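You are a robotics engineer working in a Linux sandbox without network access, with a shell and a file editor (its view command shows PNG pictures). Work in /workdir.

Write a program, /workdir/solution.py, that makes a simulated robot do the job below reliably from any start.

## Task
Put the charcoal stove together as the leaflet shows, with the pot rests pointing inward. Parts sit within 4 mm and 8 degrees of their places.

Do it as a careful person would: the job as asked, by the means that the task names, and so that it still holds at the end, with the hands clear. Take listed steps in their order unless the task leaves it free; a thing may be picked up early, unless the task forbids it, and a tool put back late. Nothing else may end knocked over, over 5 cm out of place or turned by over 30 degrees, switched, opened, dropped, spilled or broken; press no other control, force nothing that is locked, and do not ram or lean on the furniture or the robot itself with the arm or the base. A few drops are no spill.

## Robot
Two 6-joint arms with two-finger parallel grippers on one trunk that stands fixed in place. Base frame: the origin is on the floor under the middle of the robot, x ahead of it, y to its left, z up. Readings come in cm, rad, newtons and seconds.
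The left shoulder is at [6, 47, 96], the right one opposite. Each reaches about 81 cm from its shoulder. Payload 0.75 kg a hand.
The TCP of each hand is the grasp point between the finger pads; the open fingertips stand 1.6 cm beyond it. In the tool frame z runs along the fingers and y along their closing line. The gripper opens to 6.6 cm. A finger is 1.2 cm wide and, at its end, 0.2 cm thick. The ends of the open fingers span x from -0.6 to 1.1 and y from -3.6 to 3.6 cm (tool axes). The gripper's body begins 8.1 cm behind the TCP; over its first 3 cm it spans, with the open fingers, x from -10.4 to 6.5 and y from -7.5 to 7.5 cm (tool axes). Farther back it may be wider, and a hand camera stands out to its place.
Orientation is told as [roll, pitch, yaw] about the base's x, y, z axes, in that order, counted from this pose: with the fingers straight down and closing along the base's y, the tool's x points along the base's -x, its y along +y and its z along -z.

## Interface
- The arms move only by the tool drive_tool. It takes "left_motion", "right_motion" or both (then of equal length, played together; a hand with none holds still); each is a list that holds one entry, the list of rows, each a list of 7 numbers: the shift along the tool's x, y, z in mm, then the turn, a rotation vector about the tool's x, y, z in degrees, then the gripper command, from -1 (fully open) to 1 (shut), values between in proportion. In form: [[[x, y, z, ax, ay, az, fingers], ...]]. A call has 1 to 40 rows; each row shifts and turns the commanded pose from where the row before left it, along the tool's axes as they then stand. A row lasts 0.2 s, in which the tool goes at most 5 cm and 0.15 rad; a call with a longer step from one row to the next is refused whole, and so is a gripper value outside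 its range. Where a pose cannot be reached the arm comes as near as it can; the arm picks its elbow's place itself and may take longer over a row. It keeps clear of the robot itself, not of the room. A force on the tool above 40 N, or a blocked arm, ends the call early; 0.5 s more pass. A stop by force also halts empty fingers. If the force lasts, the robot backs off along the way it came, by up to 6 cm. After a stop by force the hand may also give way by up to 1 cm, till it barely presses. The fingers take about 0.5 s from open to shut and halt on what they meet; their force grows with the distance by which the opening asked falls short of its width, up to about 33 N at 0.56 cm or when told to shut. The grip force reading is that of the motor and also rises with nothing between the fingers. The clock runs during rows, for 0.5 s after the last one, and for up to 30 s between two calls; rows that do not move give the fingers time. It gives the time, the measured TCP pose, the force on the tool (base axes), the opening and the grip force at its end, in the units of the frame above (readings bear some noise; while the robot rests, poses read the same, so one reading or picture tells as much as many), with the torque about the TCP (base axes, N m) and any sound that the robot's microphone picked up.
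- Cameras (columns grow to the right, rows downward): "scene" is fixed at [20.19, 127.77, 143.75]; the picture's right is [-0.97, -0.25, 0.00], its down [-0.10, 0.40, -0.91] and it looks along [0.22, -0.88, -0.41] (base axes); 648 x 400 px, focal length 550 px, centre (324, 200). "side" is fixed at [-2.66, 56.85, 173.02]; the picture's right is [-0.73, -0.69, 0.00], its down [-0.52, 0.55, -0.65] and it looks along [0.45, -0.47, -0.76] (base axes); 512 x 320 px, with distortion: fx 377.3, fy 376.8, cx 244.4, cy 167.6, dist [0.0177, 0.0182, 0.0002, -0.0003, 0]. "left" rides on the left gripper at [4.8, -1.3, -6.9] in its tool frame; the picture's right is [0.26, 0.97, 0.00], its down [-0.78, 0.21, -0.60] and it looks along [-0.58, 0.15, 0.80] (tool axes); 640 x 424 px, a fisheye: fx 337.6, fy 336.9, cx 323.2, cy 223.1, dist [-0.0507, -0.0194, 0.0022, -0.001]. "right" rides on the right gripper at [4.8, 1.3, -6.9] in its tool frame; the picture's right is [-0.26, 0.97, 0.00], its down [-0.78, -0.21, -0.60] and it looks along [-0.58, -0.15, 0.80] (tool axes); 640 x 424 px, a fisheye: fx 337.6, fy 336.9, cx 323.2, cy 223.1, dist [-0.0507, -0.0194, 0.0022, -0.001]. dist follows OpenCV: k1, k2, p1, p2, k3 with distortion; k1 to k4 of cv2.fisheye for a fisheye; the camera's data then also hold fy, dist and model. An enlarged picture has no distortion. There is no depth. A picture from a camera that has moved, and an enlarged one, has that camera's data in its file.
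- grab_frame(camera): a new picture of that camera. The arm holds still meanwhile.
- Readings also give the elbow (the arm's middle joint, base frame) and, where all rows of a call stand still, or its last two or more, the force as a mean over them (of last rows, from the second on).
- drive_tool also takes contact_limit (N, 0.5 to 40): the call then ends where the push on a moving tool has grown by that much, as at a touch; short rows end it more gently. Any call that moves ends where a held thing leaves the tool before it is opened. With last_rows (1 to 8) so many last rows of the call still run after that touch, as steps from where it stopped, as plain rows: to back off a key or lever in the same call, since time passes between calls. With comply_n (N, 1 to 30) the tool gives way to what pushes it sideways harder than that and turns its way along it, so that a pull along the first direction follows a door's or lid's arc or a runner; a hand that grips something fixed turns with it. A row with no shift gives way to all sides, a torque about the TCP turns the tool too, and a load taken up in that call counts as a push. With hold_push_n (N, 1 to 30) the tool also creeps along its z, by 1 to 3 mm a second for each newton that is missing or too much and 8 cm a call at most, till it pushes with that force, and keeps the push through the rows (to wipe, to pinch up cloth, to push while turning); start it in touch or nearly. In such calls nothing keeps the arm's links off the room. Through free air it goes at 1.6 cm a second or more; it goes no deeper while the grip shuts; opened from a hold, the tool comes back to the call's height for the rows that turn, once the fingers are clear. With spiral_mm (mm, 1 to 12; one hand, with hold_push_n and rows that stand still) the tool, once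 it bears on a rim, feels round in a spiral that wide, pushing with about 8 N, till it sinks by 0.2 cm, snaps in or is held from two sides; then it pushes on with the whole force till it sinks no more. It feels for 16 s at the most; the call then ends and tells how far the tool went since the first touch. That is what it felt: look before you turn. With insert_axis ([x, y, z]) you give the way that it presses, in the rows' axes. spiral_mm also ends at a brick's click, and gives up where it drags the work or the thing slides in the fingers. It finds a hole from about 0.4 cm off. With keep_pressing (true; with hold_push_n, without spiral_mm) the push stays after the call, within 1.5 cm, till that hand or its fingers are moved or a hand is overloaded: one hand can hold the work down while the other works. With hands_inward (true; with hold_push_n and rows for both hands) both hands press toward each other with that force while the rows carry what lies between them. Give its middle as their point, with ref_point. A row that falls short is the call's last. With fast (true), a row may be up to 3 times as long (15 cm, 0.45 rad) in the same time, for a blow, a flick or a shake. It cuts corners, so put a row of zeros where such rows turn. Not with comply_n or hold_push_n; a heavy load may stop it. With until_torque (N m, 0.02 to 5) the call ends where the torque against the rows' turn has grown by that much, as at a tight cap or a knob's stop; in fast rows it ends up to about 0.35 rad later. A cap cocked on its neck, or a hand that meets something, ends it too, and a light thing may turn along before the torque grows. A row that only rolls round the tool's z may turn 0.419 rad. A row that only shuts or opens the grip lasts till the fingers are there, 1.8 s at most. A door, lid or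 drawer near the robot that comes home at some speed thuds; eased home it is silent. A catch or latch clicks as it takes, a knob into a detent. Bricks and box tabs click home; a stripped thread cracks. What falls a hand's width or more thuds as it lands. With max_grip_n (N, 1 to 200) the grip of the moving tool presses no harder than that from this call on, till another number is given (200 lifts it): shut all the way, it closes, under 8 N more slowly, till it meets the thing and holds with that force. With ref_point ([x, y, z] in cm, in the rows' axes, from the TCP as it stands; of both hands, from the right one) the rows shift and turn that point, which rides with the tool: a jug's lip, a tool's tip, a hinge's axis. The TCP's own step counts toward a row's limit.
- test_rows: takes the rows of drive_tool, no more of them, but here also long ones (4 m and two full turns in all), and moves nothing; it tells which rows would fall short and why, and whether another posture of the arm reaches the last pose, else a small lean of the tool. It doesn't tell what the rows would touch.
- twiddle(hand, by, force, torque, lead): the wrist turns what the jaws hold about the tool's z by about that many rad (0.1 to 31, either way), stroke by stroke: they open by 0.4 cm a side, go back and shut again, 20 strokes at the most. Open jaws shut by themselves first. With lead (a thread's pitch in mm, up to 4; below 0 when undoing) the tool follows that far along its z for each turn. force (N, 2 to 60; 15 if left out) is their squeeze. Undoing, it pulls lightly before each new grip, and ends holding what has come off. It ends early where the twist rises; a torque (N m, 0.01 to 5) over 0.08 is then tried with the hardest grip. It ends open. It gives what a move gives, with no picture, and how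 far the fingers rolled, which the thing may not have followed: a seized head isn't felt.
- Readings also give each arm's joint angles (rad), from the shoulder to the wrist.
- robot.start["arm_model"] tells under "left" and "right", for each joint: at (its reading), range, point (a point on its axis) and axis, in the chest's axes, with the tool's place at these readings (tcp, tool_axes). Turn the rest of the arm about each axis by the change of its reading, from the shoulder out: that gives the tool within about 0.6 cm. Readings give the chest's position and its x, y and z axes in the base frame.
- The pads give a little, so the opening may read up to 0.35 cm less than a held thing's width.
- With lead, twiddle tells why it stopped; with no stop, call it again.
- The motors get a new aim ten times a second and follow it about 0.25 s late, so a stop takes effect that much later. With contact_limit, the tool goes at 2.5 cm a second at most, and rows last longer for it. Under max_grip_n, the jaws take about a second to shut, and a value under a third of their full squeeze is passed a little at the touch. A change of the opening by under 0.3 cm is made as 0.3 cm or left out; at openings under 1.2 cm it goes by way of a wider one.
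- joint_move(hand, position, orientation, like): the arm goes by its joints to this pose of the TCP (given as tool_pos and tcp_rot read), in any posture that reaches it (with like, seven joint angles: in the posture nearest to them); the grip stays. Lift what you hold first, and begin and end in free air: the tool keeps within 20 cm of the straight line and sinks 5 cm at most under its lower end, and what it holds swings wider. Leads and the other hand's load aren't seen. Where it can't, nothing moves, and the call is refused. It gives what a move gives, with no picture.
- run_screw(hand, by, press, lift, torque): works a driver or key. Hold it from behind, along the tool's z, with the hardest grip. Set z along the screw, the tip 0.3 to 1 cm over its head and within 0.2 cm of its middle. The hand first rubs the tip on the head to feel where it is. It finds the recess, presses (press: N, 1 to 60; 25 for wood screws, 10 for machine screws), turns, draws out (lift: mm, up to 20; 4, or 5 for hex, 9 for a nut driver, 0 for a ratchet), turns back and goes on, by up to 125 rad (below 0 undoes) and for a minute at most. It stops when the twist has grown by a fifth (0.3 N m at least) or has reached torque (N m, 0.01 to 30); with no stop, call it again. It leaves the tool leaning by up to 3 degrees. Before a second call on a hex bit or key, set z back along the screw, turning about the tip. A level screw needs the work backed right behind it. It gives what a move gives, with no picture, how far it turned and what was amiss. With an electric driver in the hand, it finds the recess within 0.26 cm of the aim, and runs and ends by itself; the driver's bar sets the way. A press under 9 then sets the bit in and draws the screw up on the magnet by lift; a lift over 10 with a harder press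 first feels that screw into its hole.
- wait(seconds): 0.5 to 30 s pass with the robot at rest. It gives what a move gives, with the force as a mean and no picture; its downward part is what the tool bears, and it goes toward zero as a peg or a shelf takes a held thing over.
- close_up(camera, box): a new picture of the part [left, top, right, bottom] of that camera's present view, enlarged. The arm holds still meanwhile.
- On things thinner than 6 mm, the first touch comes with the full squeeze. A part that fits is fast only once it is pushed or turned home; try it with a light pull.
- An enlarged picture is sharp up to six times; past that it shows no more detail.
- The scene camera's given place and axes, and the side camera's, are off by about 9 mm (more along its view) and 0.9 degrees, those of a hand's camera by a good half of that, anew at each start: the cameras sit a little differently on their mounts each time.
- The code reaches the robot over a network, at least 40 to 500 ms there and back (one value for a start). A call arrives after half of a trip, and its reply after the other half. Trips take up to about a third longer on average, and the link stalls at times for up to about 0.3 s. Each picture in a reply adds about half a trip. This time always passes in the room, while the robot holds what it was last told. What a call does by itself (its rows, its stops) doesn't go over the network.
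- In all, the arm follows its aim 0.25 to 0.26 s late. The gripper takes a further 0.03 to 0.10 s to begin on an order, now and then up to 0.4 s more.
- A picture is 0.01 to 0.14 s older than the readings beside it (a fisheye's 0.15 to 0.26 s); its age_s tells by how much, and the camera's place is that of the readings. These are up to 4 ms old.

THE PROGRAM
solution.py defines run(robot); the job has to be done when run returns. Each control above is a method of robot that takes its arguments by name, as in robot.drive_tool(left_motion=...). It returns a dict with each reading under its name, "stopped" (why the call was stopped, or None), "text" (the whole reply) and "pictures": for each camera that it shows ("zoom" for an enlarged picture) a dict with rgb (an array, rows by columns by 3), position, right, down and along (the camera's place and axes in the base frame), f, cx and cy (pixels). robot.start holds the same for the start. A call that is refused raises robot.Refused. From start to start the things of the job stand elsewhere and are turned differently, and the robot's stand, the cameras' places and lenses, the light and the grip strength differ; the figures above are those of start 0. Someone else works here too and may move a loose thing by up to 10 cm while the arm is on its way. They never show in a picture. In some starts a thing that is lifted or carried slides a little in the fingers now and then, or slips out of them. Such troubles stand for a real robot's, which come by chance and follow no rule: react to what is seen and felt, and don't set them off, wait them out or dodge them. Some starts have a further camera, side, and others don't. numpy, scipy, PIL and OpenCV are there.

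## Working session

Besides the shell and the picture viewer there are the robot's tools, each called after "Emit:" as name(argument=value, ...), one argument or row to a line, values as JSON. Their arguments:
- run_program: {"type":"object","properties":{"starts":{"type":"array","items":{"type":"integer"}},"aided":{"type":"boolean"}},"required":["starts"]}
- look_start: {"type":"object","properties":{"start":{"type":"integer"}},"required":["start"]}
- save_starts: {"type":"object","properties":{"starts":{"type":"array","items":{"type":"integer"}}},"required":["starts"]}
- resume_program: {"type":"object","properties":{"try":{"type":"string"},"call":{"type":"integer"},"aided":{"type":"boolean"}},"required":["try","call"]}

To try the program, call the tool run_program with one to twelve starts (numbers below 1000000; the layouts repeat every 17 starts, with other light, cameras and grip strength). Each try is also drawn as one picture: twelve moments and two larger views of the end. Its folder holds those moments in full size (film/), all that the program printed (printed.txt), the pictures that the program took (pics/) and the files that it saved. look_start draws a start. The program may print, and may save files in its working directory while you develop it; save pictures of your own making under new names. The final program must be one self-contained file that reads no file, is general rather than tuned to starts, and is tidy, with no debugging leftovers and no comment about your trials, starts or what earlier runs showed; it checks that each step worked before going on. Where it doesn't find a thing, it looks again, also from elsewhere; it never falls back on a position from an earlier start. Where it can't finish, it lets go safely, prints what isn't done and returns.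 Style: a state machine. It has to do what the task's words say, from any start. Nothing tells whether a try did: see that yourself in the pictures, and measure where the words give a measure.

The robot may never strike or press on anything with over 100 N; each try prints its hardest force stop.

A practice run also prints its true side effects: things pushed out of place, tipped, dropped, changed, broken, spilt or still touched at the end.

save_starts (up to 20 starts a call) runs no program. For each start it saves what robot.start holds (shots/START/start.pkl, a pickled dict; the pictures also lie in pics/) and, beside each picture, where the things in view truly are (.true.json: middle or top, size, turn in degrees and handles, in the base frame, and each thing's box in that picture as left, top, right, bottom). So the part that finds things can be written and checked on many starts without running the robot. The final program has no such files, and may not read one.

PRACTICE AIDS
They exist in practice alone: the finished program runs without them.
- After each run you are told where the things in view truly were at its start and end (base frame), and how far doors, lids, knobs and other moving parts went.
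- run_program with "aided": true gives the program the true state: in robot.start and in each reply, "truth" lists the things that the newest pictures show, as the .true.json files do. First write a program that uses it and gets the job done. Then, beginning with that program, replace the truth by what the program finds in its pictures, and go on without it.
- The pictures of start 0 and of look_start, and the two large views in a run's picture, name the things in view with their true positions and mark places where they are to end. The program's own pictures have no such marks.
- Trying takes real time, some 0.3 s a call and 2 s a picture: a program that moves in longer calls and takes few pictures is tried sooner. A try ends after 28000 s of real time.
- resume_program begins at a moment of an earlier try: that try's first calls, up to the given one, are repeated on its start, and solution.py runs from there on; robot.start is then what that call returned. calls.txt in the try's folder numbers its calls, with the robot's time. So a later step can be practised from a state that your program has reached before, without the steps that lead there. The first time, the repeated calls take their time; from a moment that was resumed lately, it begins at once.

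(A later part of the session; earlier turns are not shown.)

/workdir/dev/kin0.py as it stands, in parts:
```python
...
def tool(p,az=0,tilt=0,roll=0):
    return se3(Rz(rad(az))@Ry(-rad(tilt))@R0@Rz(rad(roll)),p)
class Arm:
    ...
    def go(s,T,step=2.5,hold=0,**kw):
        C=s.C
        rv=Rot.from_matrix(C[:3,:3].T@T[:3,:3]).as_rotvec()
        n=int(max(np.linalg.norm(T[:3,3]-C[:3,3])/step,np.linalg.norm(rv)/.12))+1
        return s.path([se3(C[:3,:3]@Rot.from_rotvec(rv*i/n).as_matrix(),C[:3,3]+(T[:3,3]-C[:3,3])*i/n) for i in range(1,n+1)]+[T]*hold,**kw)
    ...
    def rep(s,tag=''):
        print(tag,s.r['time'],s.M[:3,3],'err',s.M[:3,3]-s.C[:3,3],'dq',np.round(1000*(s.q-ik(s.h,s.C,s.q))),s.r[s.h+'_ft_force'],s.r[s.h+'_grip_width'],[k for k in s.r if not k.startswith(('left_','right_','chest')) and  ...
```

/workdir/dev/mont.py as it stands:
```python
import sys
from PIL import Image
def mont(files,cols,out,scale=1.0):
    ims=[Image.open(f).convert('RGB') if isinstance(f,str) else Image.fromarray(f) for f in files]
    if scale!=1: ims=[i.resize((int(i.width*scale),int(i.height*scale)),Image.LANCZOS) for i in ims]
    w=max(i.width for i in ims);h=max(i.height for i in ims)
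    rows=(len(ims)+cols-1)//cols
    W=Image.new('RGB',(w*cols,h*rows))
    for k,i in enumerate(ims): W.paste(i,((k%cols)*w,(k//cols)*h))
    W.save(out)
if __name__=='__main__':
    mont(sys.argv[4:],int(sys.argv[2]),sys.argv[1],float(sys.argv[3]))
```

Emit:
run_program(
  starts=[1],
  aided=true,
)

```text
start 1: the program ran to its end; ended at 37 s after 34 calls; force stops 0; side effects: st body is still touched; picture: runs/005_start1/film.png
truly, at the start (base frame, cm): ash pan middle [34.6, -10.7, 75.2], turned 177.0 degrees; air shutter middle [37.0, -35.0, 78.9], turned -90.0 degrees; cast grate middle [32.5, 16.6, 75.2], turned -100.0 degrees; clay lining middle [51.5, 22.4, 77.8], turned -96.0 degrees; clay lining middle [55.3, 42.3, 77.8], turned -18.0 degrees; clay lining middle [36.7, 50.2, 77.8], turned -50.0 degrees; pot rest middle [53.4, -24.0, 78.5], turned 0.0 degrees; pot rest middle [53.4, -30.0, 78.5], turned 0.0 degrees; pot rest middle [53.4, -36.0, 78.5], turned 0.0 degrees; stove body middle [53.5, 0.0, 81.3], turned -90.0 degrees
truly, at the end (base frame, cm): ash pan middle [34.6, -10.7, 75.2], turned 177.0 degrees; air shutter middle [37.0, -35.0, 78.9], turned -90.0 degrees; cast grate middle [32.5, 16.6, 75.2], turned -100.0 degrees; clay lining middle [51.5, 22.4, 77.8], turned -96.0 degrees; clay lining middle [55.3, 42.3, 77.8], turned -18.0 degrees; clay lining middle [36.7, 50.2, 77.8], turned -50.0 degrees; pot rest middle [53.4, -24.0, 78.5], turned 0.0 degrees; pot rest middle [53.4, -30.0, 78.5], turned 0.0 degrees; pot rest middle [53.4, -36.0, 78.5], turned 0.0 degrees; stove body middle [50.1, -0.1, 82.1], turned -82.0 degrees; stove leaflet middle [80.2, -29.5, 87.3], turned -91.0 degrees
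3.1, 1.2] 6.6 []
 12.7 [ 54.8  -22.09  98.32] err [-0.2  -0.09 -3.68] dq [  -3. -113.  349.    5. -207.    3.] [7.4, 2.5, 0.8] 6.6 []
 13.7 [ 54.81 -22.08  97.53] err [-0.19 -0.08 -3.47] dq [  -3.  -77.  269.    5. -170.    3.] [8.1, 4.1, 1.1] 6.6 []
 14.6 [ 54.81 -22.07  96.46] err [-0.19 -0.07 -3.54] dq [  -3.  -41.  198.    5. -136.    3.] [9.1, 4.0, 0.9] 6.6 []
 15.5 [ 54.77 -22.09  95.49] err [-0.23 -0.09 -3.51] dq [  -1.  -23.  164.    5. -120.    3.] [7.6, 4.8, 0.5] 6.6 []
 16.3 [ 54.81 -22.06  94.59] err [-0.19 -0.06 -3.41] dq [  -1.  -13.  142.    5. -110.    1.] [6.6, 3.5, -0.1] 6.6 []
 17.2 [ 54.77 -22.06  93.6 ] err [-0.23 -0.06 -3.4 ] dq [  -1.   -5.  124.    5. -102.    1.] [7.5, 3.6, 0.3] 6.6 []
 18.4 [ 54.59 -22.18  98.87] err [-0.41 -0.18 -3.13] dq [  -3. -145.  389.    5. -227.    3.] [-5.7, -2.4, -1.5] 6.6 []
 19.3 [ 54.59 -22.19  99.07] err [-0.41 -0.19 -2.93] dq [  -3. -145.  381.    5. -223.    3.] [-4.6, -2.8, -1.9] 6.6 []
 20.1 [ 54.6  -22.19  99.08] err [-0.4  -0.19 -2.92] dq [  -3. -145.  381.    5. -223.    3.] [-3.7, -1.8, -1.4] 6.6 []
 21.4 [ 54.75 -22.09  93.71] err [-0.25 -0.09 -3.29] dq [ -1.  -7. 123.   5. -99.   1.] [6.3, 2.5, 1.1] 6.6 []
 22.3 [ 54.76 -22.09  93.68] err [-0.24 -0.09 -3.32] dq [  -1.   -7.  123.    5. -101.    1.] [6.0, 3.3, 0.4] 6.6 []
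 23.8 [ 54.71 -22.11  93.71] err [-0.05 -0.02  0.03] dq [ 1.  2. -4. -0.  5. -0.] [1.9, 1.1, 0.2] 0.0 []
 26.0 [48.18 -3.71 95.96] err [-0.22 -0.21 -0.04] dq [  5.  -5.   9. -12.   5.  13.] [2.3, 2.8, -0.4] 0.0 []
[([53.5, 0.0, 81.3], -90.0, 0)]
 27.9 [48.36 -3.37 88.59] err [-0.04  0.13  1.59] dq [  5. -24.  -2. -10.   7.   1.] [0.8, 1.6, 0.8] 0.0 []
[([53.5, 0.0, 81.3], -90.0, 0)]
 29.4 [47.96 -3.94 87.61] err [0.43 0.06 0.61] dq [ -1.  -2.  -9. -12.  -2.   1.] [7.6, 7.4, 1.3] 0.0 []
 30.5 [47.43 -4.47 87.89] err [0.76 0.03 0.89] dq [ -6.  -4. -15. -12.  -5.  -0.] [7.6, 6.6, 2.9] 0.0 []
 31.7 [46.45 -4.86 87.82] err [0.65 0.14 0.82] dq [ -4.  -3. -16. -13.  -4.   1.] [6.8, 6.4, 1.6] 0.0 []
 32.8 [45.52 -5.32 87.7 ] err [0.58 0.18 0.7 ] dq [ -3.  -3. -16. -12.  -5.   1.] [6.6, 7.6, 1.4] 0.0 []
 33.8 [44.55 -5.83 87.54] err [0.48 0.17 0.54] dq [ -2.  -0. -12. -12.  -6.   2.] [5.3, 5.0, 1.2] 0.0 []
 35.0 [43.91 -6.46 87.49] err [0.71 0.04 0.49] dq [ -4.   1. -13. -19.  -8.   7.] [7.4, 6.7, 1.1] 0.0 []
 36.0 [43.28 -7.17 87.59] err [ 0.94 -0.17  0.59] dq [-11.  -2. -11. -18.  -9.   6.] [7.4, 5.9, 1.9] 0.0 []
[([50.1, -0.1, 82.1], -82.0, 13)]
[([50.1, -0.1, 82.1], -82.0, 13)]
```

```bash
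cd /workdir; d=$(ls -d runs/* | tail -1); cat $d/printed.txt; python3 dev/mont.py pics/a.png 2 1 $d/[a-d].png
```

```text
 2.7 [35.16 29.85 99.84] err [ 0.16 -0.15 -0.16] dq [ -3.  13. -11.   7.   2.  -3.] [3.4, -2.5, 1.1] 6.6 []
 5.6 [ 54.94 -22.03  98.07] err [-0.06 -0.03  0.07] dq [ -3.   6. -12.   5.  12.   3.] [-7.3, -3.4, -3.1] 6.6 []
 6.5 [ 54.99 -22.02  99.08] err [-0.01 -0.02  0.08] dq [ -3.  10. -21.   5.  14.   3.] [-7.2, -4.5, -1.8] 6.6 []
 7.3 [ 55.   -21.99 100.01] err [0.   0.01 0.01] dq [ -3.  13. -24.   5.  14.   3.] [-5.9, -4.0, -1.7] 6.6 []
 8.2 [ 54.98 -22.03 100.14] err [-0.02 -0.03 -0.86] dq [ -3.  38. -40.   5.  31.   4.] [-1.7, -0.9, -0.9] 6.6 []
 9.1 [ 54.99 -21.99 100.65] err [-0.01  0.01 -1.35] dq [ -3. -21.  89.   5. -54.   4.] [-2.4, -1.5, -1.1] 6.6 ['right hand out of reach, approached as far as the arm can']
 10.1 [ 54.89 -22.05 101.53] err [-0.11 -0.05 -1.47] dq [ -3.  -8.  61.   5. -51.   4.] [-2.3, -1.2, 0.3] 6.6 ['right hand out of reach, approached as far as the arm can']
 11.0 [ 54.88 -22.06 101.42] err [-0.12 -0.06 -2.58] dq [ -3.  19.  40.   5. -53.   4.] [-0.1, -0.7, 0.5] 6.6 ['right hand out of reach, approached as far as the arm can']
 11.9 [ 55.   -22.    99.76] err [ 0.    0.   -3.24] dq [  -3.  -72.  248.    5. -165.    3.] [7.3, 3.1, 1.2] 6.6 []
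 12.7 [ 54.8  -22.09  98.32] err [-0.2  -0.09 -3.68] dq [  -3. -113.  349.    5. -207.    3.] [7.4, 2.5, 0.8] 6.6 []
 13.7 [ 54.81 -22.08  97.53] err [-0.19 -0.08 -3.47] dq [  -3.  -77.  269.    5. -170.    3.] [8.1, 4.1, 1.1] 6.6 []
 14.6 [ 54.81 -22.07  96.46] err [-0.19 -0.07 -3.54] dq [  -3.  -41.  198.    5. -136.    3.] [9.1, 4.0, 0.9] 6.6 []
 15.5 [ 54.77 -22.09  95.49] err [-0.23 -0.09 -3.51] dq [  -1.  -23.  164.    5. -120.    3.] [7.6, 4.8, 0.5] 6.6 []
 16.3 [ 54.81 -22.06  94.59] err [-0.19 -0.06 -3.41] dq [  -1.  -13.  142.    5. -110.    1.] [6.6, 3.5, -0.1] 6.6 []
 17.2 [ 54.77 -22.06  93.6 ] err [-0.23 -0.06 -3.4 ] dq [  -1.   -5.  124.    5. -102.    1.] [7.5, 3.6, 0.3] 6.6 []
 18.4 [ 54.59 -22.18  98.87] err [-0.41 -0.18 -3.13] dq [  -3. -145.  389.    5. -227.    3.] [-5.7, -2.4, -1.5] 6.6 []
 19.3 [ 54.59 -22.19  99.07] err [-0.41 -0.19 -2.93] dq [  -3. -145.  381.    5. -223.    3.] [-4.6, -2.8, -1.9] 6.6 []
 20.1 [ 54.6  -22.19  99.08] err [-0.4  -0.19 -2.92] dq [  -3. -145.  381.    5. -223.    3.] [-3.7, -1.8, -1.4] 6.6 []
 21.4 [ 54.75 -22.09  93.71] err [-0.25 -0.09 -3.29] dq [ -1.  -7. 123.   5. -99.   1.] [6.3, 2.5, 1.1] 6.6 []
 22.3 [ 54.76 -22.09  93.68] err [-0.24 -0.09 -3.32] dq [  -1.   -7.  123.    5. -101.    1.] [6.0, 3.3, 0.4] 6.6 []
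 23.8 [ 54.71 -22.11  93.71] err [-0.05 -0.02  0.03] dq [ 1.  2. -4. -0.  5. -0.] [1.9, 1.1, 0.2] 0.0 []
 26.0 [48.18 -3.71 95.96] err [-0.22 -0.21 -0.04] dq [  5.  -5.   9. -12.   5.  13.] [2.3, 2.8, -0.4] 0.0 []
[([53.5, 0.0, 81.3], -90.0, 0)]
 27.9 [48.36 -3.37 88.59] err [-0.04  0.13  1.59] dq [  5. -24.  -2. -10.   7.   1.] [0.8, 1.6, 0.8] 0.0 []
[([53.5, 0.0, 81.3], -90.0, 0)]
 29.4 [47.96 -3.94 87.61] err [0.43 0.06 0.61] dq [ -1.  -2.  -9. -12.  -2.   1.] [7.6, 7.4, 1.3] 0.0 []
 30.5 [47.43 -4.47 87.89] err [0.76 0.03 0.89] dq [ -6.  -4. -15. -12.  -5.  -0.] [7.6, 6.6, 2.9] 0.0 []
 31.7 [46.45 -4.86 87.82] err [0.65 0.14 0.82] dq [ -4.  -3. -16. -13.  -4.   1.] [6.8, 6.4, 1.6] 0.0 []
 32.8 [45.52 -5.32 87.7 ] err [0.58 0.18 0.7 ] dq [ -3.  -3. -16. -12.  -5.   1.] [6.6, 7.6, 1.4] 0.0 []
 33.8 [44.55 -5.83 87.54] err [0.48 0.17 0.54] dq [ -2.  -0. -12. -12.  -6.   2.] [5.3, 5.0, 1.2] 0.0 []
 35.0 [43.91 -6.46 87.49] err [0.71 0.04 0.49] dq [ -4.   1. -13. -19.  -8.   7.] [7.4, 6.7, 1.1] 0.0 []
 36.0 [43.28 -7.17 87.59] err [ 0.94 -0.17  0.59] dq [-11.  -2. -11. -18.  -9.   6.] [7.4, 5.9, 1.9] 0.0 []
[([50.1, -0.1, 82.1], -82.0, 13)]
[([50.1, -0.1, 82.1], -82.0, 13)]
```

View /workdir/pics/a.png

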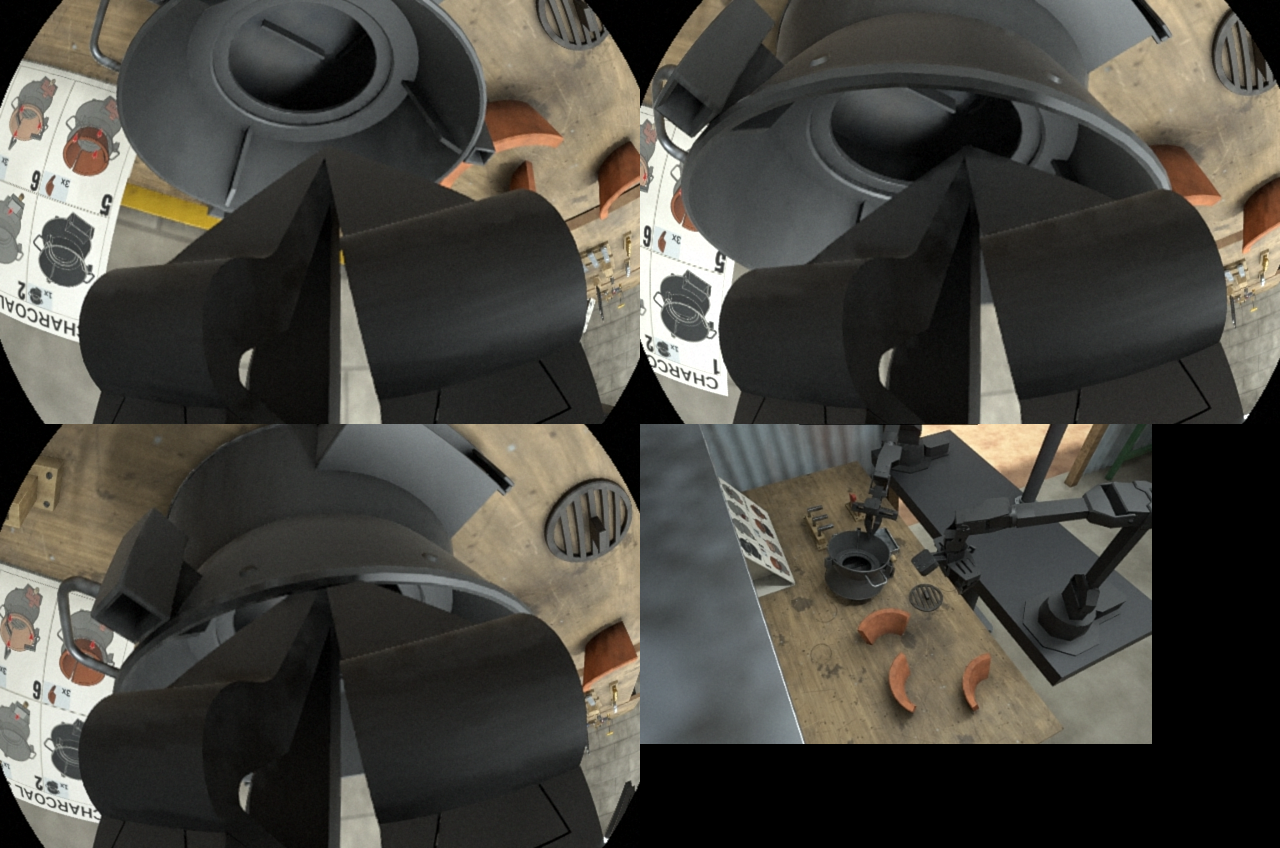

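```bash
cd /workdir; cat dev/kin0.py - > solution.py <<'E'
from PIL import Image
def run(robot):
    A=Arm(robot,'right');B=Arm(robot,'left');S=robot.start
    out=[]
    def zoom(n,c,P,size):
        p=S['pictures'][c];H,W=p['rgb'].shape[:2]
        d=np.array(P)-p['position'];z=d@p['along']
        u=p['cx']+p['f']*(d@p['right'])/z;v=p['cy']+p['f']*(d@p['down'])/z
        if not(0<u<W and 0<v<H): return
        h=max(H/6,p['f']*size/z)/2;w=h*W/H
        try: r=robot.close_up(camera=c,box=[max(0,u-w),max(0,v-h),min(W,u+w),min(H,v+h)])
        except robot.Refused as e: print(e);return
        z=r['pictures']['zoom'];out.append((n,c,z,P,A.r,B.r));Image.fromarray(z['rgb']).save(f'{n}_{c}.png')
    B.go(tool([22,66,108],60));A.go(tool([22,-58,108],-40))
    T={}
    for c in('scene','side'):
        r=robot.grab_frame(camera=c);out.append(('full',c,r['pictures'][c],None,A.r,B.r))
        for i,t in enumerate(r['truth']):
            if 'leaflet' in t['name']: continue
            T[tuple(t['centre'])]=t
            zoom(t['name'].split()[-1]+str(i),c,t['centre'],max(t['size'])+4)
    if S['pictures']['scene']['position'][2]<115:
        for g in(-1,1):
          for k,az in enumerate((-60,30,120)):
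            B.g=g;B.go(tool([36,40,96],az),hold=3);B.rep()
            zoom(f'hand{g}_{k}','scene',[36,40,106],28)
    pickle.dump((out,T),open('data.pkl','wb'))
E
```

```text
(no output)
```

Emit:
run_program(
  starts=[0,1,3,4,7,9,15],
  aided=true,
)

```text
start 0: the program ran to its end; ended at 13 s after 22 calls; force stops 0; side effects: none; picture: runs/006_start0/film.png
truly, at the start (base frame, cm): ash pan middle [33.1, -22.0, 75.2], turned -1.0 degrees; air shutter middle [42.0, -35.0, 78.9], turned -90.0 degrees; cast grate middle [37.4, 14.5, 75.2], turned 84.0 degrees; clay lining middle [54.5, 24.5, 77.8], turned 79.0 degrees; clay lining middle [69.0, 43.4, 77.8], turned -84.0 degrees; clay lining middle [42.0, 40.3, 77.8], turned 31.0 degrees; pot rest middle [58.4, -24.0, 78.5], turned 0.0 degrees; pot rest middle [58.4, -30.0, 78.5], turned 0.0 degrees; pot rest middle [58.4, -36.0, 78.5], turned 0.0 degrees; stove body middle [58.5, 0.0, 81.3], turned -90.0 degrees
truly, at the end (base frame, cm): ash pan middle [33.1, -22.0, 75.2], turned -1.0 degrees; air shutter middle [42.0, -35.0, 78.9], turned -90.0 degrees; cast grate middle [37.4, 14.5, 75.2], turned 84.0 degrees; clay lining middle [54.5, 24.5, 77.8], turned 79.0 degrees; clay lining middle [69.0, 43.4, 77.8], turned -84.0 degrees; clay lining middle [42.0, 40.3, 77.8], turned 31.0 degrees; pot rest middle [58.4, -24.0, 78.5], turned 0.0 degrees; pot rest middle [58.4, -30.0, 78.5], turned 0.0 degrees; pot rest middle [58.4, -36.0, 78.5], turned 0.0 degrees

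start 1: the program ran to its end; ended at 17 s after 22 calls; force stops 0; side effects: none; picture: runs/006_start1/film.png
truly, at the start (base frame, cm): ash pan middle [34.6, -10.7, 75.2], turned 177.0 degrees; air shutter middle [37.0, -35.0, 78.9], turned -90.0 degrees; cast grate middle [32.5, 16.6, 75.2], turned -100.0 degrees; clay lining middle [51.5, 22.4, 77.8], turned -96.0 degrees; clay lining middle [55.3, 42.3, 77.8], turned -18.0 degrees; clay lining middle [36.7, 50.2, 77.8], turned -50.0 degrees; pot rest middle [53.4, -24.0, 78.5], turned 0.0 degrees; pot rest middle [53.4, -30.0, 78.5], turned 0.0 degrees; pot rest middle [53.4, -36.0, 78.5], turned 0.0 degrees; stove body middle [53.5, 0.0, 81.3], turned -90.0 degrees
truly, at the end (base frame, cm): ash pan middle [34.6, -10.7, 75.2], turned 177.0 degrees; air shutter middle [37.0, -35.0, 78.9], turned -90.0 degrees; cast grate middle [32.5, 16.6, 75.2], turned -100.0 degrees; clay lining middle [51.5, 22.4, 77.8], turned -96.0 degrees; clay lining middle [55.3, 42.3, 77.8], turned -18.0 degrees; clay lining middle [36.7, 50.2, 77.8], turned -50.0 degrees; pot rest middle [53.4, -24.0, 78.5], turned 0.0 degrees; pot rest middle [53.4, -30.0, 78.5], turned 0.0 degrees; pot rest middle [53.4, -36.0, 78.5], turned 0.0 degrees

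start 3: the program ran to its end; ended at 24 s after 22 calls; force stops 0; side effects: none; picture: runs/006_start3/film.png
truly, at the start (base frame, cm): ash pan middle [38.6, -24.8, 75.2], turned -88.0 degrees; air shutter middle [37.0, -40.0, 78.9], turned -90.0 degrees; cast grate middle [31.4, 0.7, 75.2], turned -154.0 degrees; clay lining middle [61.6, 21.3, 77.8], turned -65.0 degrees; clay lining middle [46.4, 32.2, 77.8], turned -176.0 degrees; clay lining middle [32.3, 27.2, 77.8], turned -33.0 degrees; pot rest middle [53.4, -29.0, 78.5], turned 0.0 degrees; pot rest middle [53.4, -35.0, 78.5], turned 0.0 degrees; pot rest middle [53.4, -41.0, 78.5], turned 0.0 degrees; stove body middle [53.5, -5.0, 81.3], turned -90.0 degrees
truly, at the end (base frame, cm): ash pan middle [38.6, -24.8, 75.2], turned -88.0 degrees; air shutter middle [37.0, -40.0, 78.9], turned -90.0 degrees; cast grate middle [31.4, 0.7, 75.2], turned -154.0 degrees; clay lining middle [61.6, 21.3, 77.8], turned -65.0 degrees; clay lining middle [46.4, 32.2, 77.8], turned -176.0 degrees; clay lining middle [32.3, 27.2, 77.8], turned -33.0 degrees; pot rest middle [53.4, -29.0, 78.5], turned 0.0 degrees; pot rest middle [53.4, -35.0, 78.5], turned 0.0 degrees; pot rest middle [53.4, -41.0, 78.5], turned 0.0 degrees

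start 4: the program ran to its end; ended at 58 s after 34 calls; force stops 0; side effects: none; picture: runs/006_start4/film.png
truly, at the start (base frame, cm): ash pan middle [38.6, -22.0, 75.2], turned -105.0 degrees; air shutter middle [37.0, -35.0, 78.9], turned -90.0 degrees; cast grate middle [35.0, 22.4, 75.2], turned 177.0 degrees; clay lining middle [60.6, 22.7, 77.8], turned -67.0 degrees; clay lining middle [55.0, 39.2, 77.8], turned 134.0 degrees; clay lining middle [35.0, 39.8, 77.8], turned -20.0 degrees; pot rest middle [53.4, -24.0, 78.5], turned 0.0 degrees; pot rest middle [53.4, -30.0, 78.5], turned 0.0 degrees; pot rest middle [53.4, -36.0, 78.5], turned 0.0 degrees; stove body middle [53.5, 0.0, 81.3], turned -90.0 degrees
truly, at the end (base frame, cm): ash pan middle [38.6, -22.0, 75.2], turned -105.0 degrees; air shutter middle [37.0, -35.0, 78.9], turned -90.0 degrees; cast grate middle [35.0, 22.4, 75.2], turned 177.0 degrees; clay lining middle [60.6, 22.7, 77.8], turned -67.0 degrees; clay lining middle [55.0, 39.2, 77.8], turned 134.0 degrees; clay lining middle [35.0, 39.8, 77.8], turned -20.0 degrees; pot rest middle [53.4, -24.0, 78.5], turned 0.0 degrees; pot rest middle [53.4, -30.0, 78.5], turned 0.0 degrees; pot rest middle [53.4, -36.0, 78.5], turned 0.0 degrees
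 29.5 [35.54 40.11 95.63] err [-0.46  0.11 -0.37] dq [-9. -3. 16. 16. -3. -9.] [-3.2, 0.0, -0.4] 6.6 []
 34.6 [35.73 39.93 95.73] err [-0.27 -0.07 -0.27] dq [ -7.  -1.  10.  19.  -5. -22.] [0.1, 0.1, -0.7] 6.6 []
 39.7 [35.79 39.88 95.73] err [-0.21 -0.12 -0.27] dq [ -7.   1.   9.  21.  -7. -25.] [-0.8, -0.5, -0.4] 6.6 []
 47.3 [35.8  39.99 95.73] err [-0.2  -0.01 -0.27] dq [-7.  1.  9. 14. -3. -2.] [-0.6, 0.8, 0.1] 0.0 []
 52.4 [35.89 39.91 95.74] err [-0.11 -0.09 -0.26] dq [ -7.   1.   7.  17.  -9. -22.] [1.0, -1.1, 0.4] 0.0 []
 57.6 [35.8  39.93 95.73] err [-0.2  -0.07 -0.27] dq [ -7.   1.   7.  17.  -5. -18.] [-1.1, 0.9, -0.2] 0.0 []

start 7: the program ran to its end; ended at 15 s after 22 calls; force stops 0; side effects: none; picture: runs/006_start7/film.png
truly, at the start (base frame, cm): ash pan middle [33.5, -21.0, 75.2], turned -79.0 degrees; air shutter middle [37.0, -35.0, 78.9], turned -90.0 degrees; cast grate middle [32.8, 7.2, 75.2], turned -97.0 degrees; clay lining middle [52.4, 21.3, 77.8], turned -103.0 degrees; clay lining middle [49.9, 46.1, 77.8], turned 138.0 degrees; clay lining middle [31.0, 26.1, 77.8], turned -4.0 degrees; pot rest middle [53.4, -24.0, 78.5], turned 0.0 degrees; pot rest middle [53.4, -30.0, 78.5], turned 0.0 degrees; pot rest middle [53.4, -36.0, 78.5], turned 0.0 degrees; stove body middle [53.5, 0.0, 81.3], turned -90.0 degrees
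truly, at the end (base frame, cm): ash pan middle [33.5, -21.0, 75.2], turned -79.0 degrees; air shutter middle [37.0, -35.0, 78.9], turned -90.0 degrees; cast grate middle [32.8, 7.2, 75.2], turned -97.0 degrees; clay lining middle [52.4, 21.3, 77.8], turned -103.0 degrees; clay lining middle [49.9, 46.1, 77.8], turned 138.0 degrees; clay lining middle [31.0, 26.1, 77.8], turned -4.0 degrees; pot rest middle [53.4, -24.0, 78.5], turned 0.0 degrees; pot rest middle [53.4, -30.0, 78.5], turned 0.0 degrees; pot rest middle [53.4, -36.0, 78.5], turned 0.0 degrees

start 9: the program ran to its end; ended at 63 s after 34 calls; force stops 0; side effects: none; picture: runs/006_start9/film.png
truly, at the start (base frame, cm): ash pan middle [32.2, -14.2, 75.2], turned 178.0 degrees; air shutter middle [37.0, -35.0, 78.9], turned -90.0 degrees; cast grate middle [33.7, 22.1, 75.2], turned -81.0 degrees; clay lining middle [59.7, 24.5, 77.8], turned 103.0 degrees; clay lining middle [62.4, 38.6, 77.8], turned -96.0 degrees; clay lining middle [36.4, 46.2, 77.8], turned 158.0 degrees; pot rest middle [53.4, -24.0, 78.5], turned 0.0 degrees; pot rest middle [53.4, -30.0, 78.5], turned 0.0 degrees; pot rest middle [53.4, -36.0, 78.5], turned 0.0 degrees; stove body middle [53.5, 0.0, 81.3], turned -90.0 degrees
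truly, at the end (base frame, cm): ash pan middle [32.2, -14.2, 75.2], turned 178.0 degrees; air shutter middle [37.0, -35.0, 78.9], turned -90.0 degrees; cast grate middle [33.7, 22.1, 75.2], turned -81.0 degrees; clay lining middle [59.7, 24.5, 77.8], turned 103.0 degrees; clay lining middle [62.4, 38.6, 77.8], turned -96.0 degrees; clay lining middle [36.4, 46.2, 77.8], turned 158.0 degrees; pot rest middle [53.4, -24.0, 78.5], turned 0.0 degrees; pot rest middle [53.4, -30.0, 78.5], turned 0.0 degrees; pot rest middle [53.4, -36.0, 78.5], turned 0.0 degrees
 32.4 [35.63 40.1  95.82] err [-0.37  0.1  -0.18] dq [-6. -8. 16.  9. -5.  1.] [-3.8, 0.6, -0.8] 6.6 []
 37.8 [35.77 40.01 95.87] err [-0.23  0.01 -0.13] dq [ -6.  -4.  10.  12.  -5. -13.] [-2.3, 1.3, 0.4] 6.6 []
 43.1 [35.83 40.03 95.9 ] err [-0.17  0.03 -0.1 ] dq [ -6.  -4.   9.  10.  -5. -10.] [-1.0, 0.7, -1.2] 6.6 []
 51.1 [35.91 39.99 95.91] err [-0.09 -0.01 -0.09] dq [-6. -3.  7. 10. -7. -2.] [0.8, -0.4, 0.8] 0.0 []
 56.4 [35.92 39.98 95.89] err [-0.08 -0.02 -0.11] dq [ -6.  -3.   7.  10.  -7. -13.] [0.1, 0.4, 0.4] 0.0 []
 61.7 [35.87 40.01 95.9 ] err [-0.13  0.01 -0.1 ] dq [ -6.  -3.   5.  10.  -3. -10.] [-0.1, 0.3, 0.2] 0.0 []

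start 15: the program ran to its end; ended at 21 s after 22 calls; force stops 0; side effects: none; picture: runs/006_start15/film.png
truly, at the start (base frame, cm): ash pan middle [40.0, -32.2, 75.2], turned -173.0 degrees; air shutter middle [47.0, -40.0, 78.9], turned -90.0 degrees; cast grate middle [40.7, -8.1, 75.2], turned -69.0 degrees; clay lining middle [63.2, 17.9, 77.8], turned -68.0 degrees; clay lining middle [59.1, 35.7, 77.8], turned -143.0 degrees; clay lining middle [42.6, 20.5, 77.8], turned 19.0 degrees; pot rest middle [63.4, -29.0, 78.5], turned 0.0 degrees; pot rest middle [63.4, -35.0, 78.5], turned 0.0 degrees; pot rest middle [63.4, -41.0, 78.5], turned 0.0 degrees; stove body middle [63.5, -5.0, 81.3], turned -90.0 degrees
truly, at the end (base frame, cm): ash pan middle [40.0, -32.2, 75.2], turned -173.0 degrees; air shutter middle [47.0, -40.0, 78.9], turned -90.0 degrees; cast grate middle [40.7, -8.1, 75.2], turned -69.0 degrees; clay lining middle [63.2, 17.9, 77.8], turned -68.0 degrees; clay lining middle [59.1, 35.7, 77.8], turned -143.0 degrees; clay lining middle [42.6, 20.5, 77.8], turned 19.0 degrees; pot rest middle [63.4, -29.0, 78.5], turned 0.0 degrees; pot rest middle [63.4, -35.0, 78.5], turned 0.0 degrees; pot rest middle [63.4, -41.0, 78.5], turned 0.0 degrees
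```

```bash
cd /workdir; python3 dev/mont.py pics/a.png 3 1 runs/006_start9/hand*.png; python3 dev/mont.py pics/b.png 3 1 runs/006_start{4,7,15,3,9}/body*scene.png runs/006_start1/body*side.png
```

```text
Traceback (most recent call last):
  File "/workdir/dev/mont.py", line 12, in <module>
    mont(sys.argv[4:],int(sys.argv[2]),sys.argv[1],float(sys.argv[3]))
    ~~~~^^^^^^^^^^^^^^^^^^^^^^^^^^^^^^^^^^^^^^^^^^^^^^^^^^^^^^^^^^^^^^
  File "/workdir/dev/mont.py", line 4, in mont
    ims=[Image.open(f).convert('RGB') if isinstance(f,str) else Image.fromarray(f) for f in files]
         ~~~~~~~~~~^^^
    fp = builtins.open(filename, "rb")
FileNotFoundError: [Errno 2] No such file or directory: 'runs/006_start4/body*scene.png'
```

View /workdir/pics/a.png

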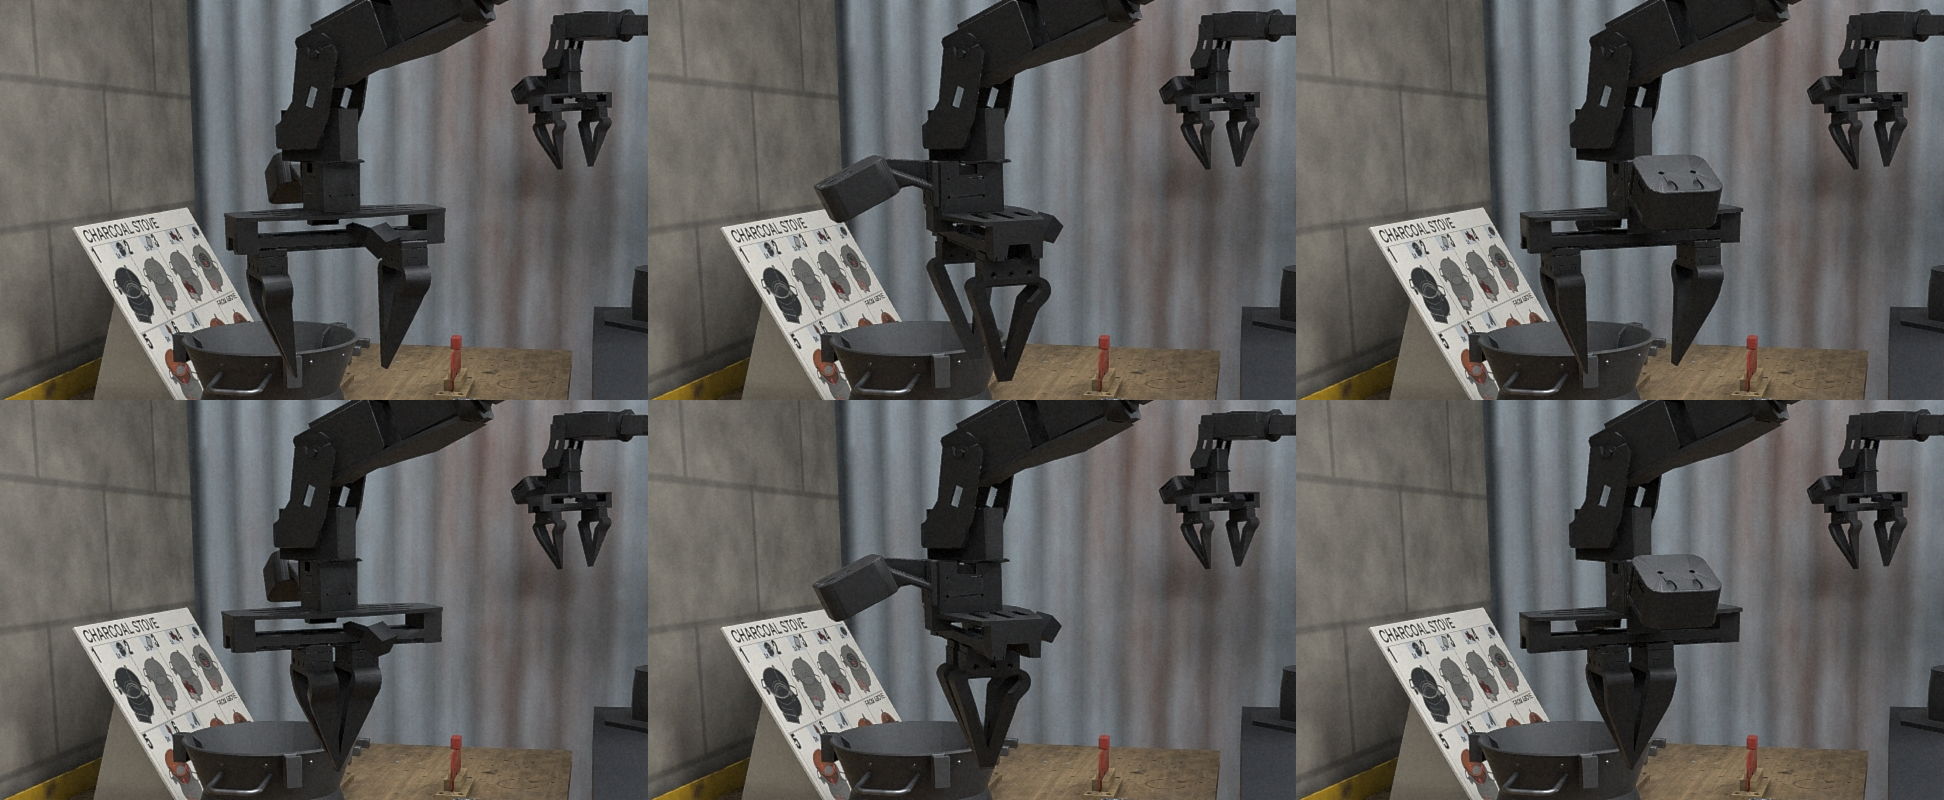

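View /workdir/pics/b.png

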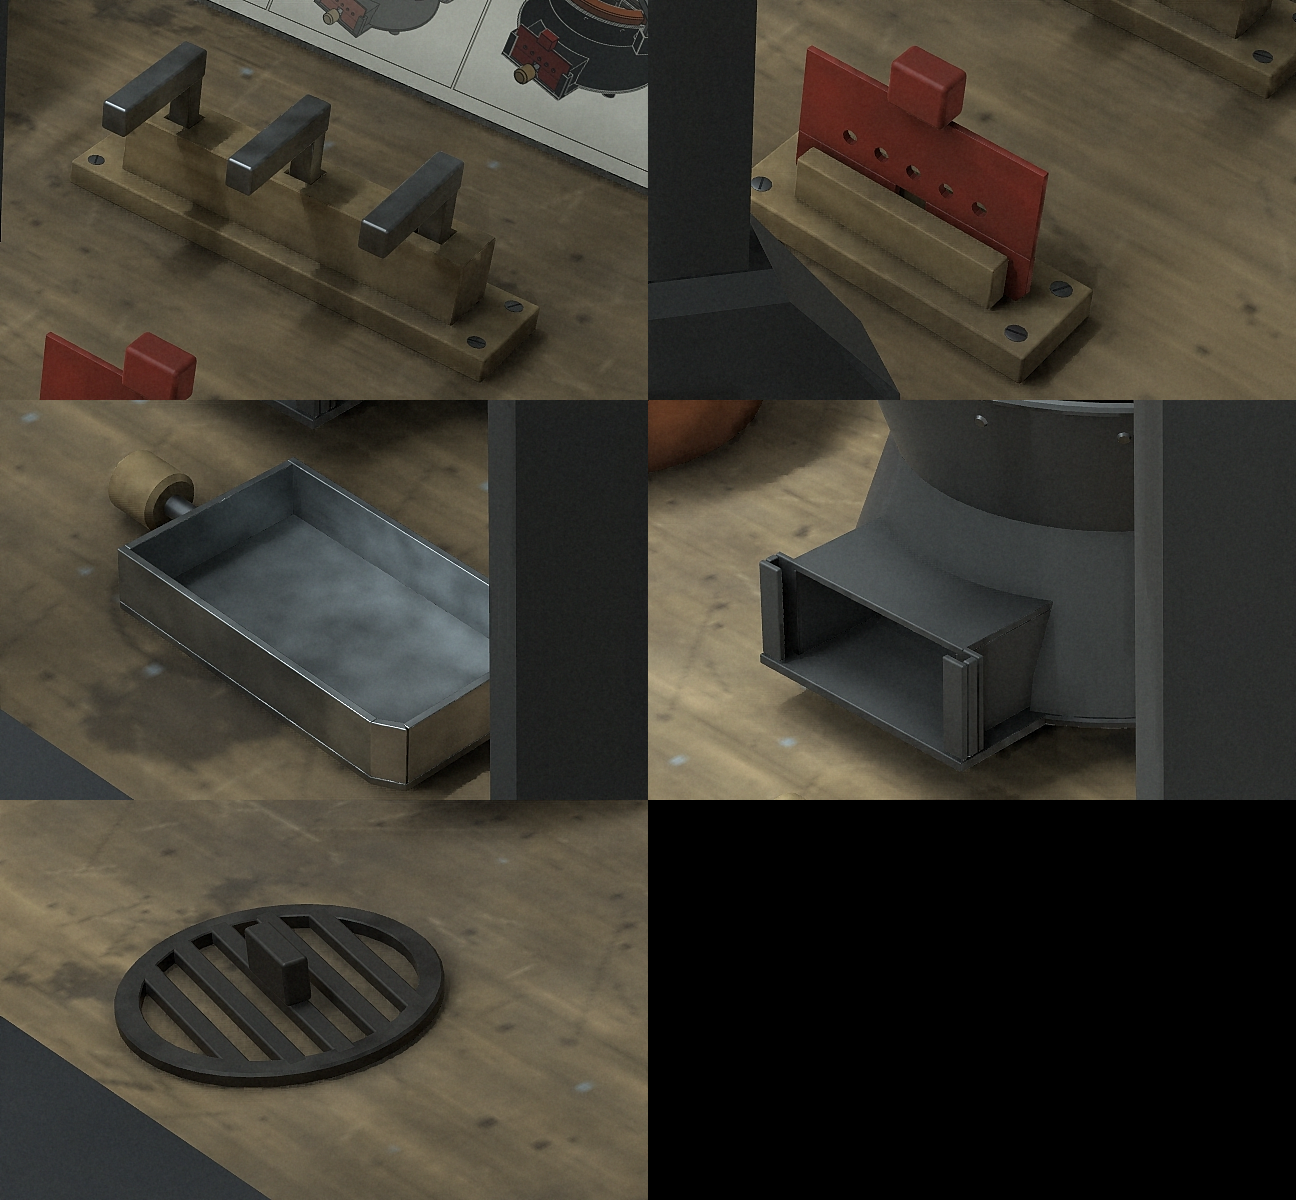

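```bash
cd /workdir; cat dev/kin0.py - > solution.py <<'E'
from PIL import Image
def run(robot):
    A=Arm(robot,'right');B=Arm(robot,'left');S=robot.start
    out=[]
    c0=np.array([t for t in S['truth'] if t['name']=='air shutter'][0]['centre'])+[16.5,35,2.4]
    def keep(n,c,z,P):
        out.append((n,c,z,P,A.r,B.r));Image.fromarray(z['rgb']).save(f'{n}_{c}.png')
    def zoom(n,c,P,size):
        p=S['pictures'][c];H,W=p['rgb'].shape[:2]
        d=np.array(P)-p['position'];z=d@p['along']
        u=p['cx']+p['f']*(d@p['right'])/z;v=p['cy']+p['f']*(d@p['down'])/z
        if not(0<u<W and 0<v<H): return
        h=max(H/6,p['f']*size/z)/2;w=h*W/H
        keep(n,c,robot.close_up(camera=c,box=[max(0,u-w),max(0,v-h),min(W,u+w),min(H,v+h)])['pictures']['zoom'],P)
    def hz(n,c,zs):
        p=robot.grab_frame(camera=c)['pictures'][c];keep(n,c,p,None)
        for k,(P,size) in enumerate(zs):
            d=np.array(P)-p['position'];x=np.array([d@p['right'],d@p['down']]);th=np.arctan2(np.linalg.norm(x),d@p['along'])
            u,v=x/np.linalg.norm(x)*th*(1-.06*th*th)*p['f']+[p['cx'],p['cy']]
            w=p['f']*size/2/np.linalg.norm(d)
            if 20<u<620 and 10<v<400: keep(n+'z%d'%k,c,robot.close_up(camera=c,box=[max(0,u-w),max(0,v-w),min(640,u+w),min(424,v+w)])['pictures']['zoom'],P)
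    B.go(tool([22,66,108],60));A.go(tool([22,-58,108],-40))
    for c in('scene','side'): zoom('body',c,c0,25)
    if c0[0]<55 and abs(c0[1])>3:
        a=A if c0[1]<0 else B;s=1 if a is A else -1
        o=np.array([c0[0]+.5,c0[1],74]);m=np.array([1,s,1])
        mouth=(o+[-12,0,4],14);rail=(o+[-12.2,-4.6*s,6],4);sock=(o+[-5.7,-9.9*s,14],5);seat=(o+[0,0,8],20)
        a.go(tool([30,-25*s,105],0))
        for k,(p,az,ti,zs) in enumerate([([-22,-8,22],20,10,[mouth,sock]),([-22,0,11],0,50,[mouth,rail]),([-17,-7,10],30,30,[mouth,rail]),([-14,-2,18],0,0,[mouth,rail]),([-9,-3,20],0,0,[mouth,rail,sock]),([-3,-8,20],45,5,[sock,seat]),([2,1,21],45,30,[seat]),([-4,-3,27],45,25,[seat]),([0,-15,22],80,15,[sock,seat]),([-12,-18,16],70,25,[mouth,sock])]):
            a.go(tool(o+m*p,az*s,ti),hold=3);a.rep();hz(f'v{k}',a.h,zs)
    pickle.dump((out,c0),open('data.pkl','wb'))
E
```

```text
(no output)
```

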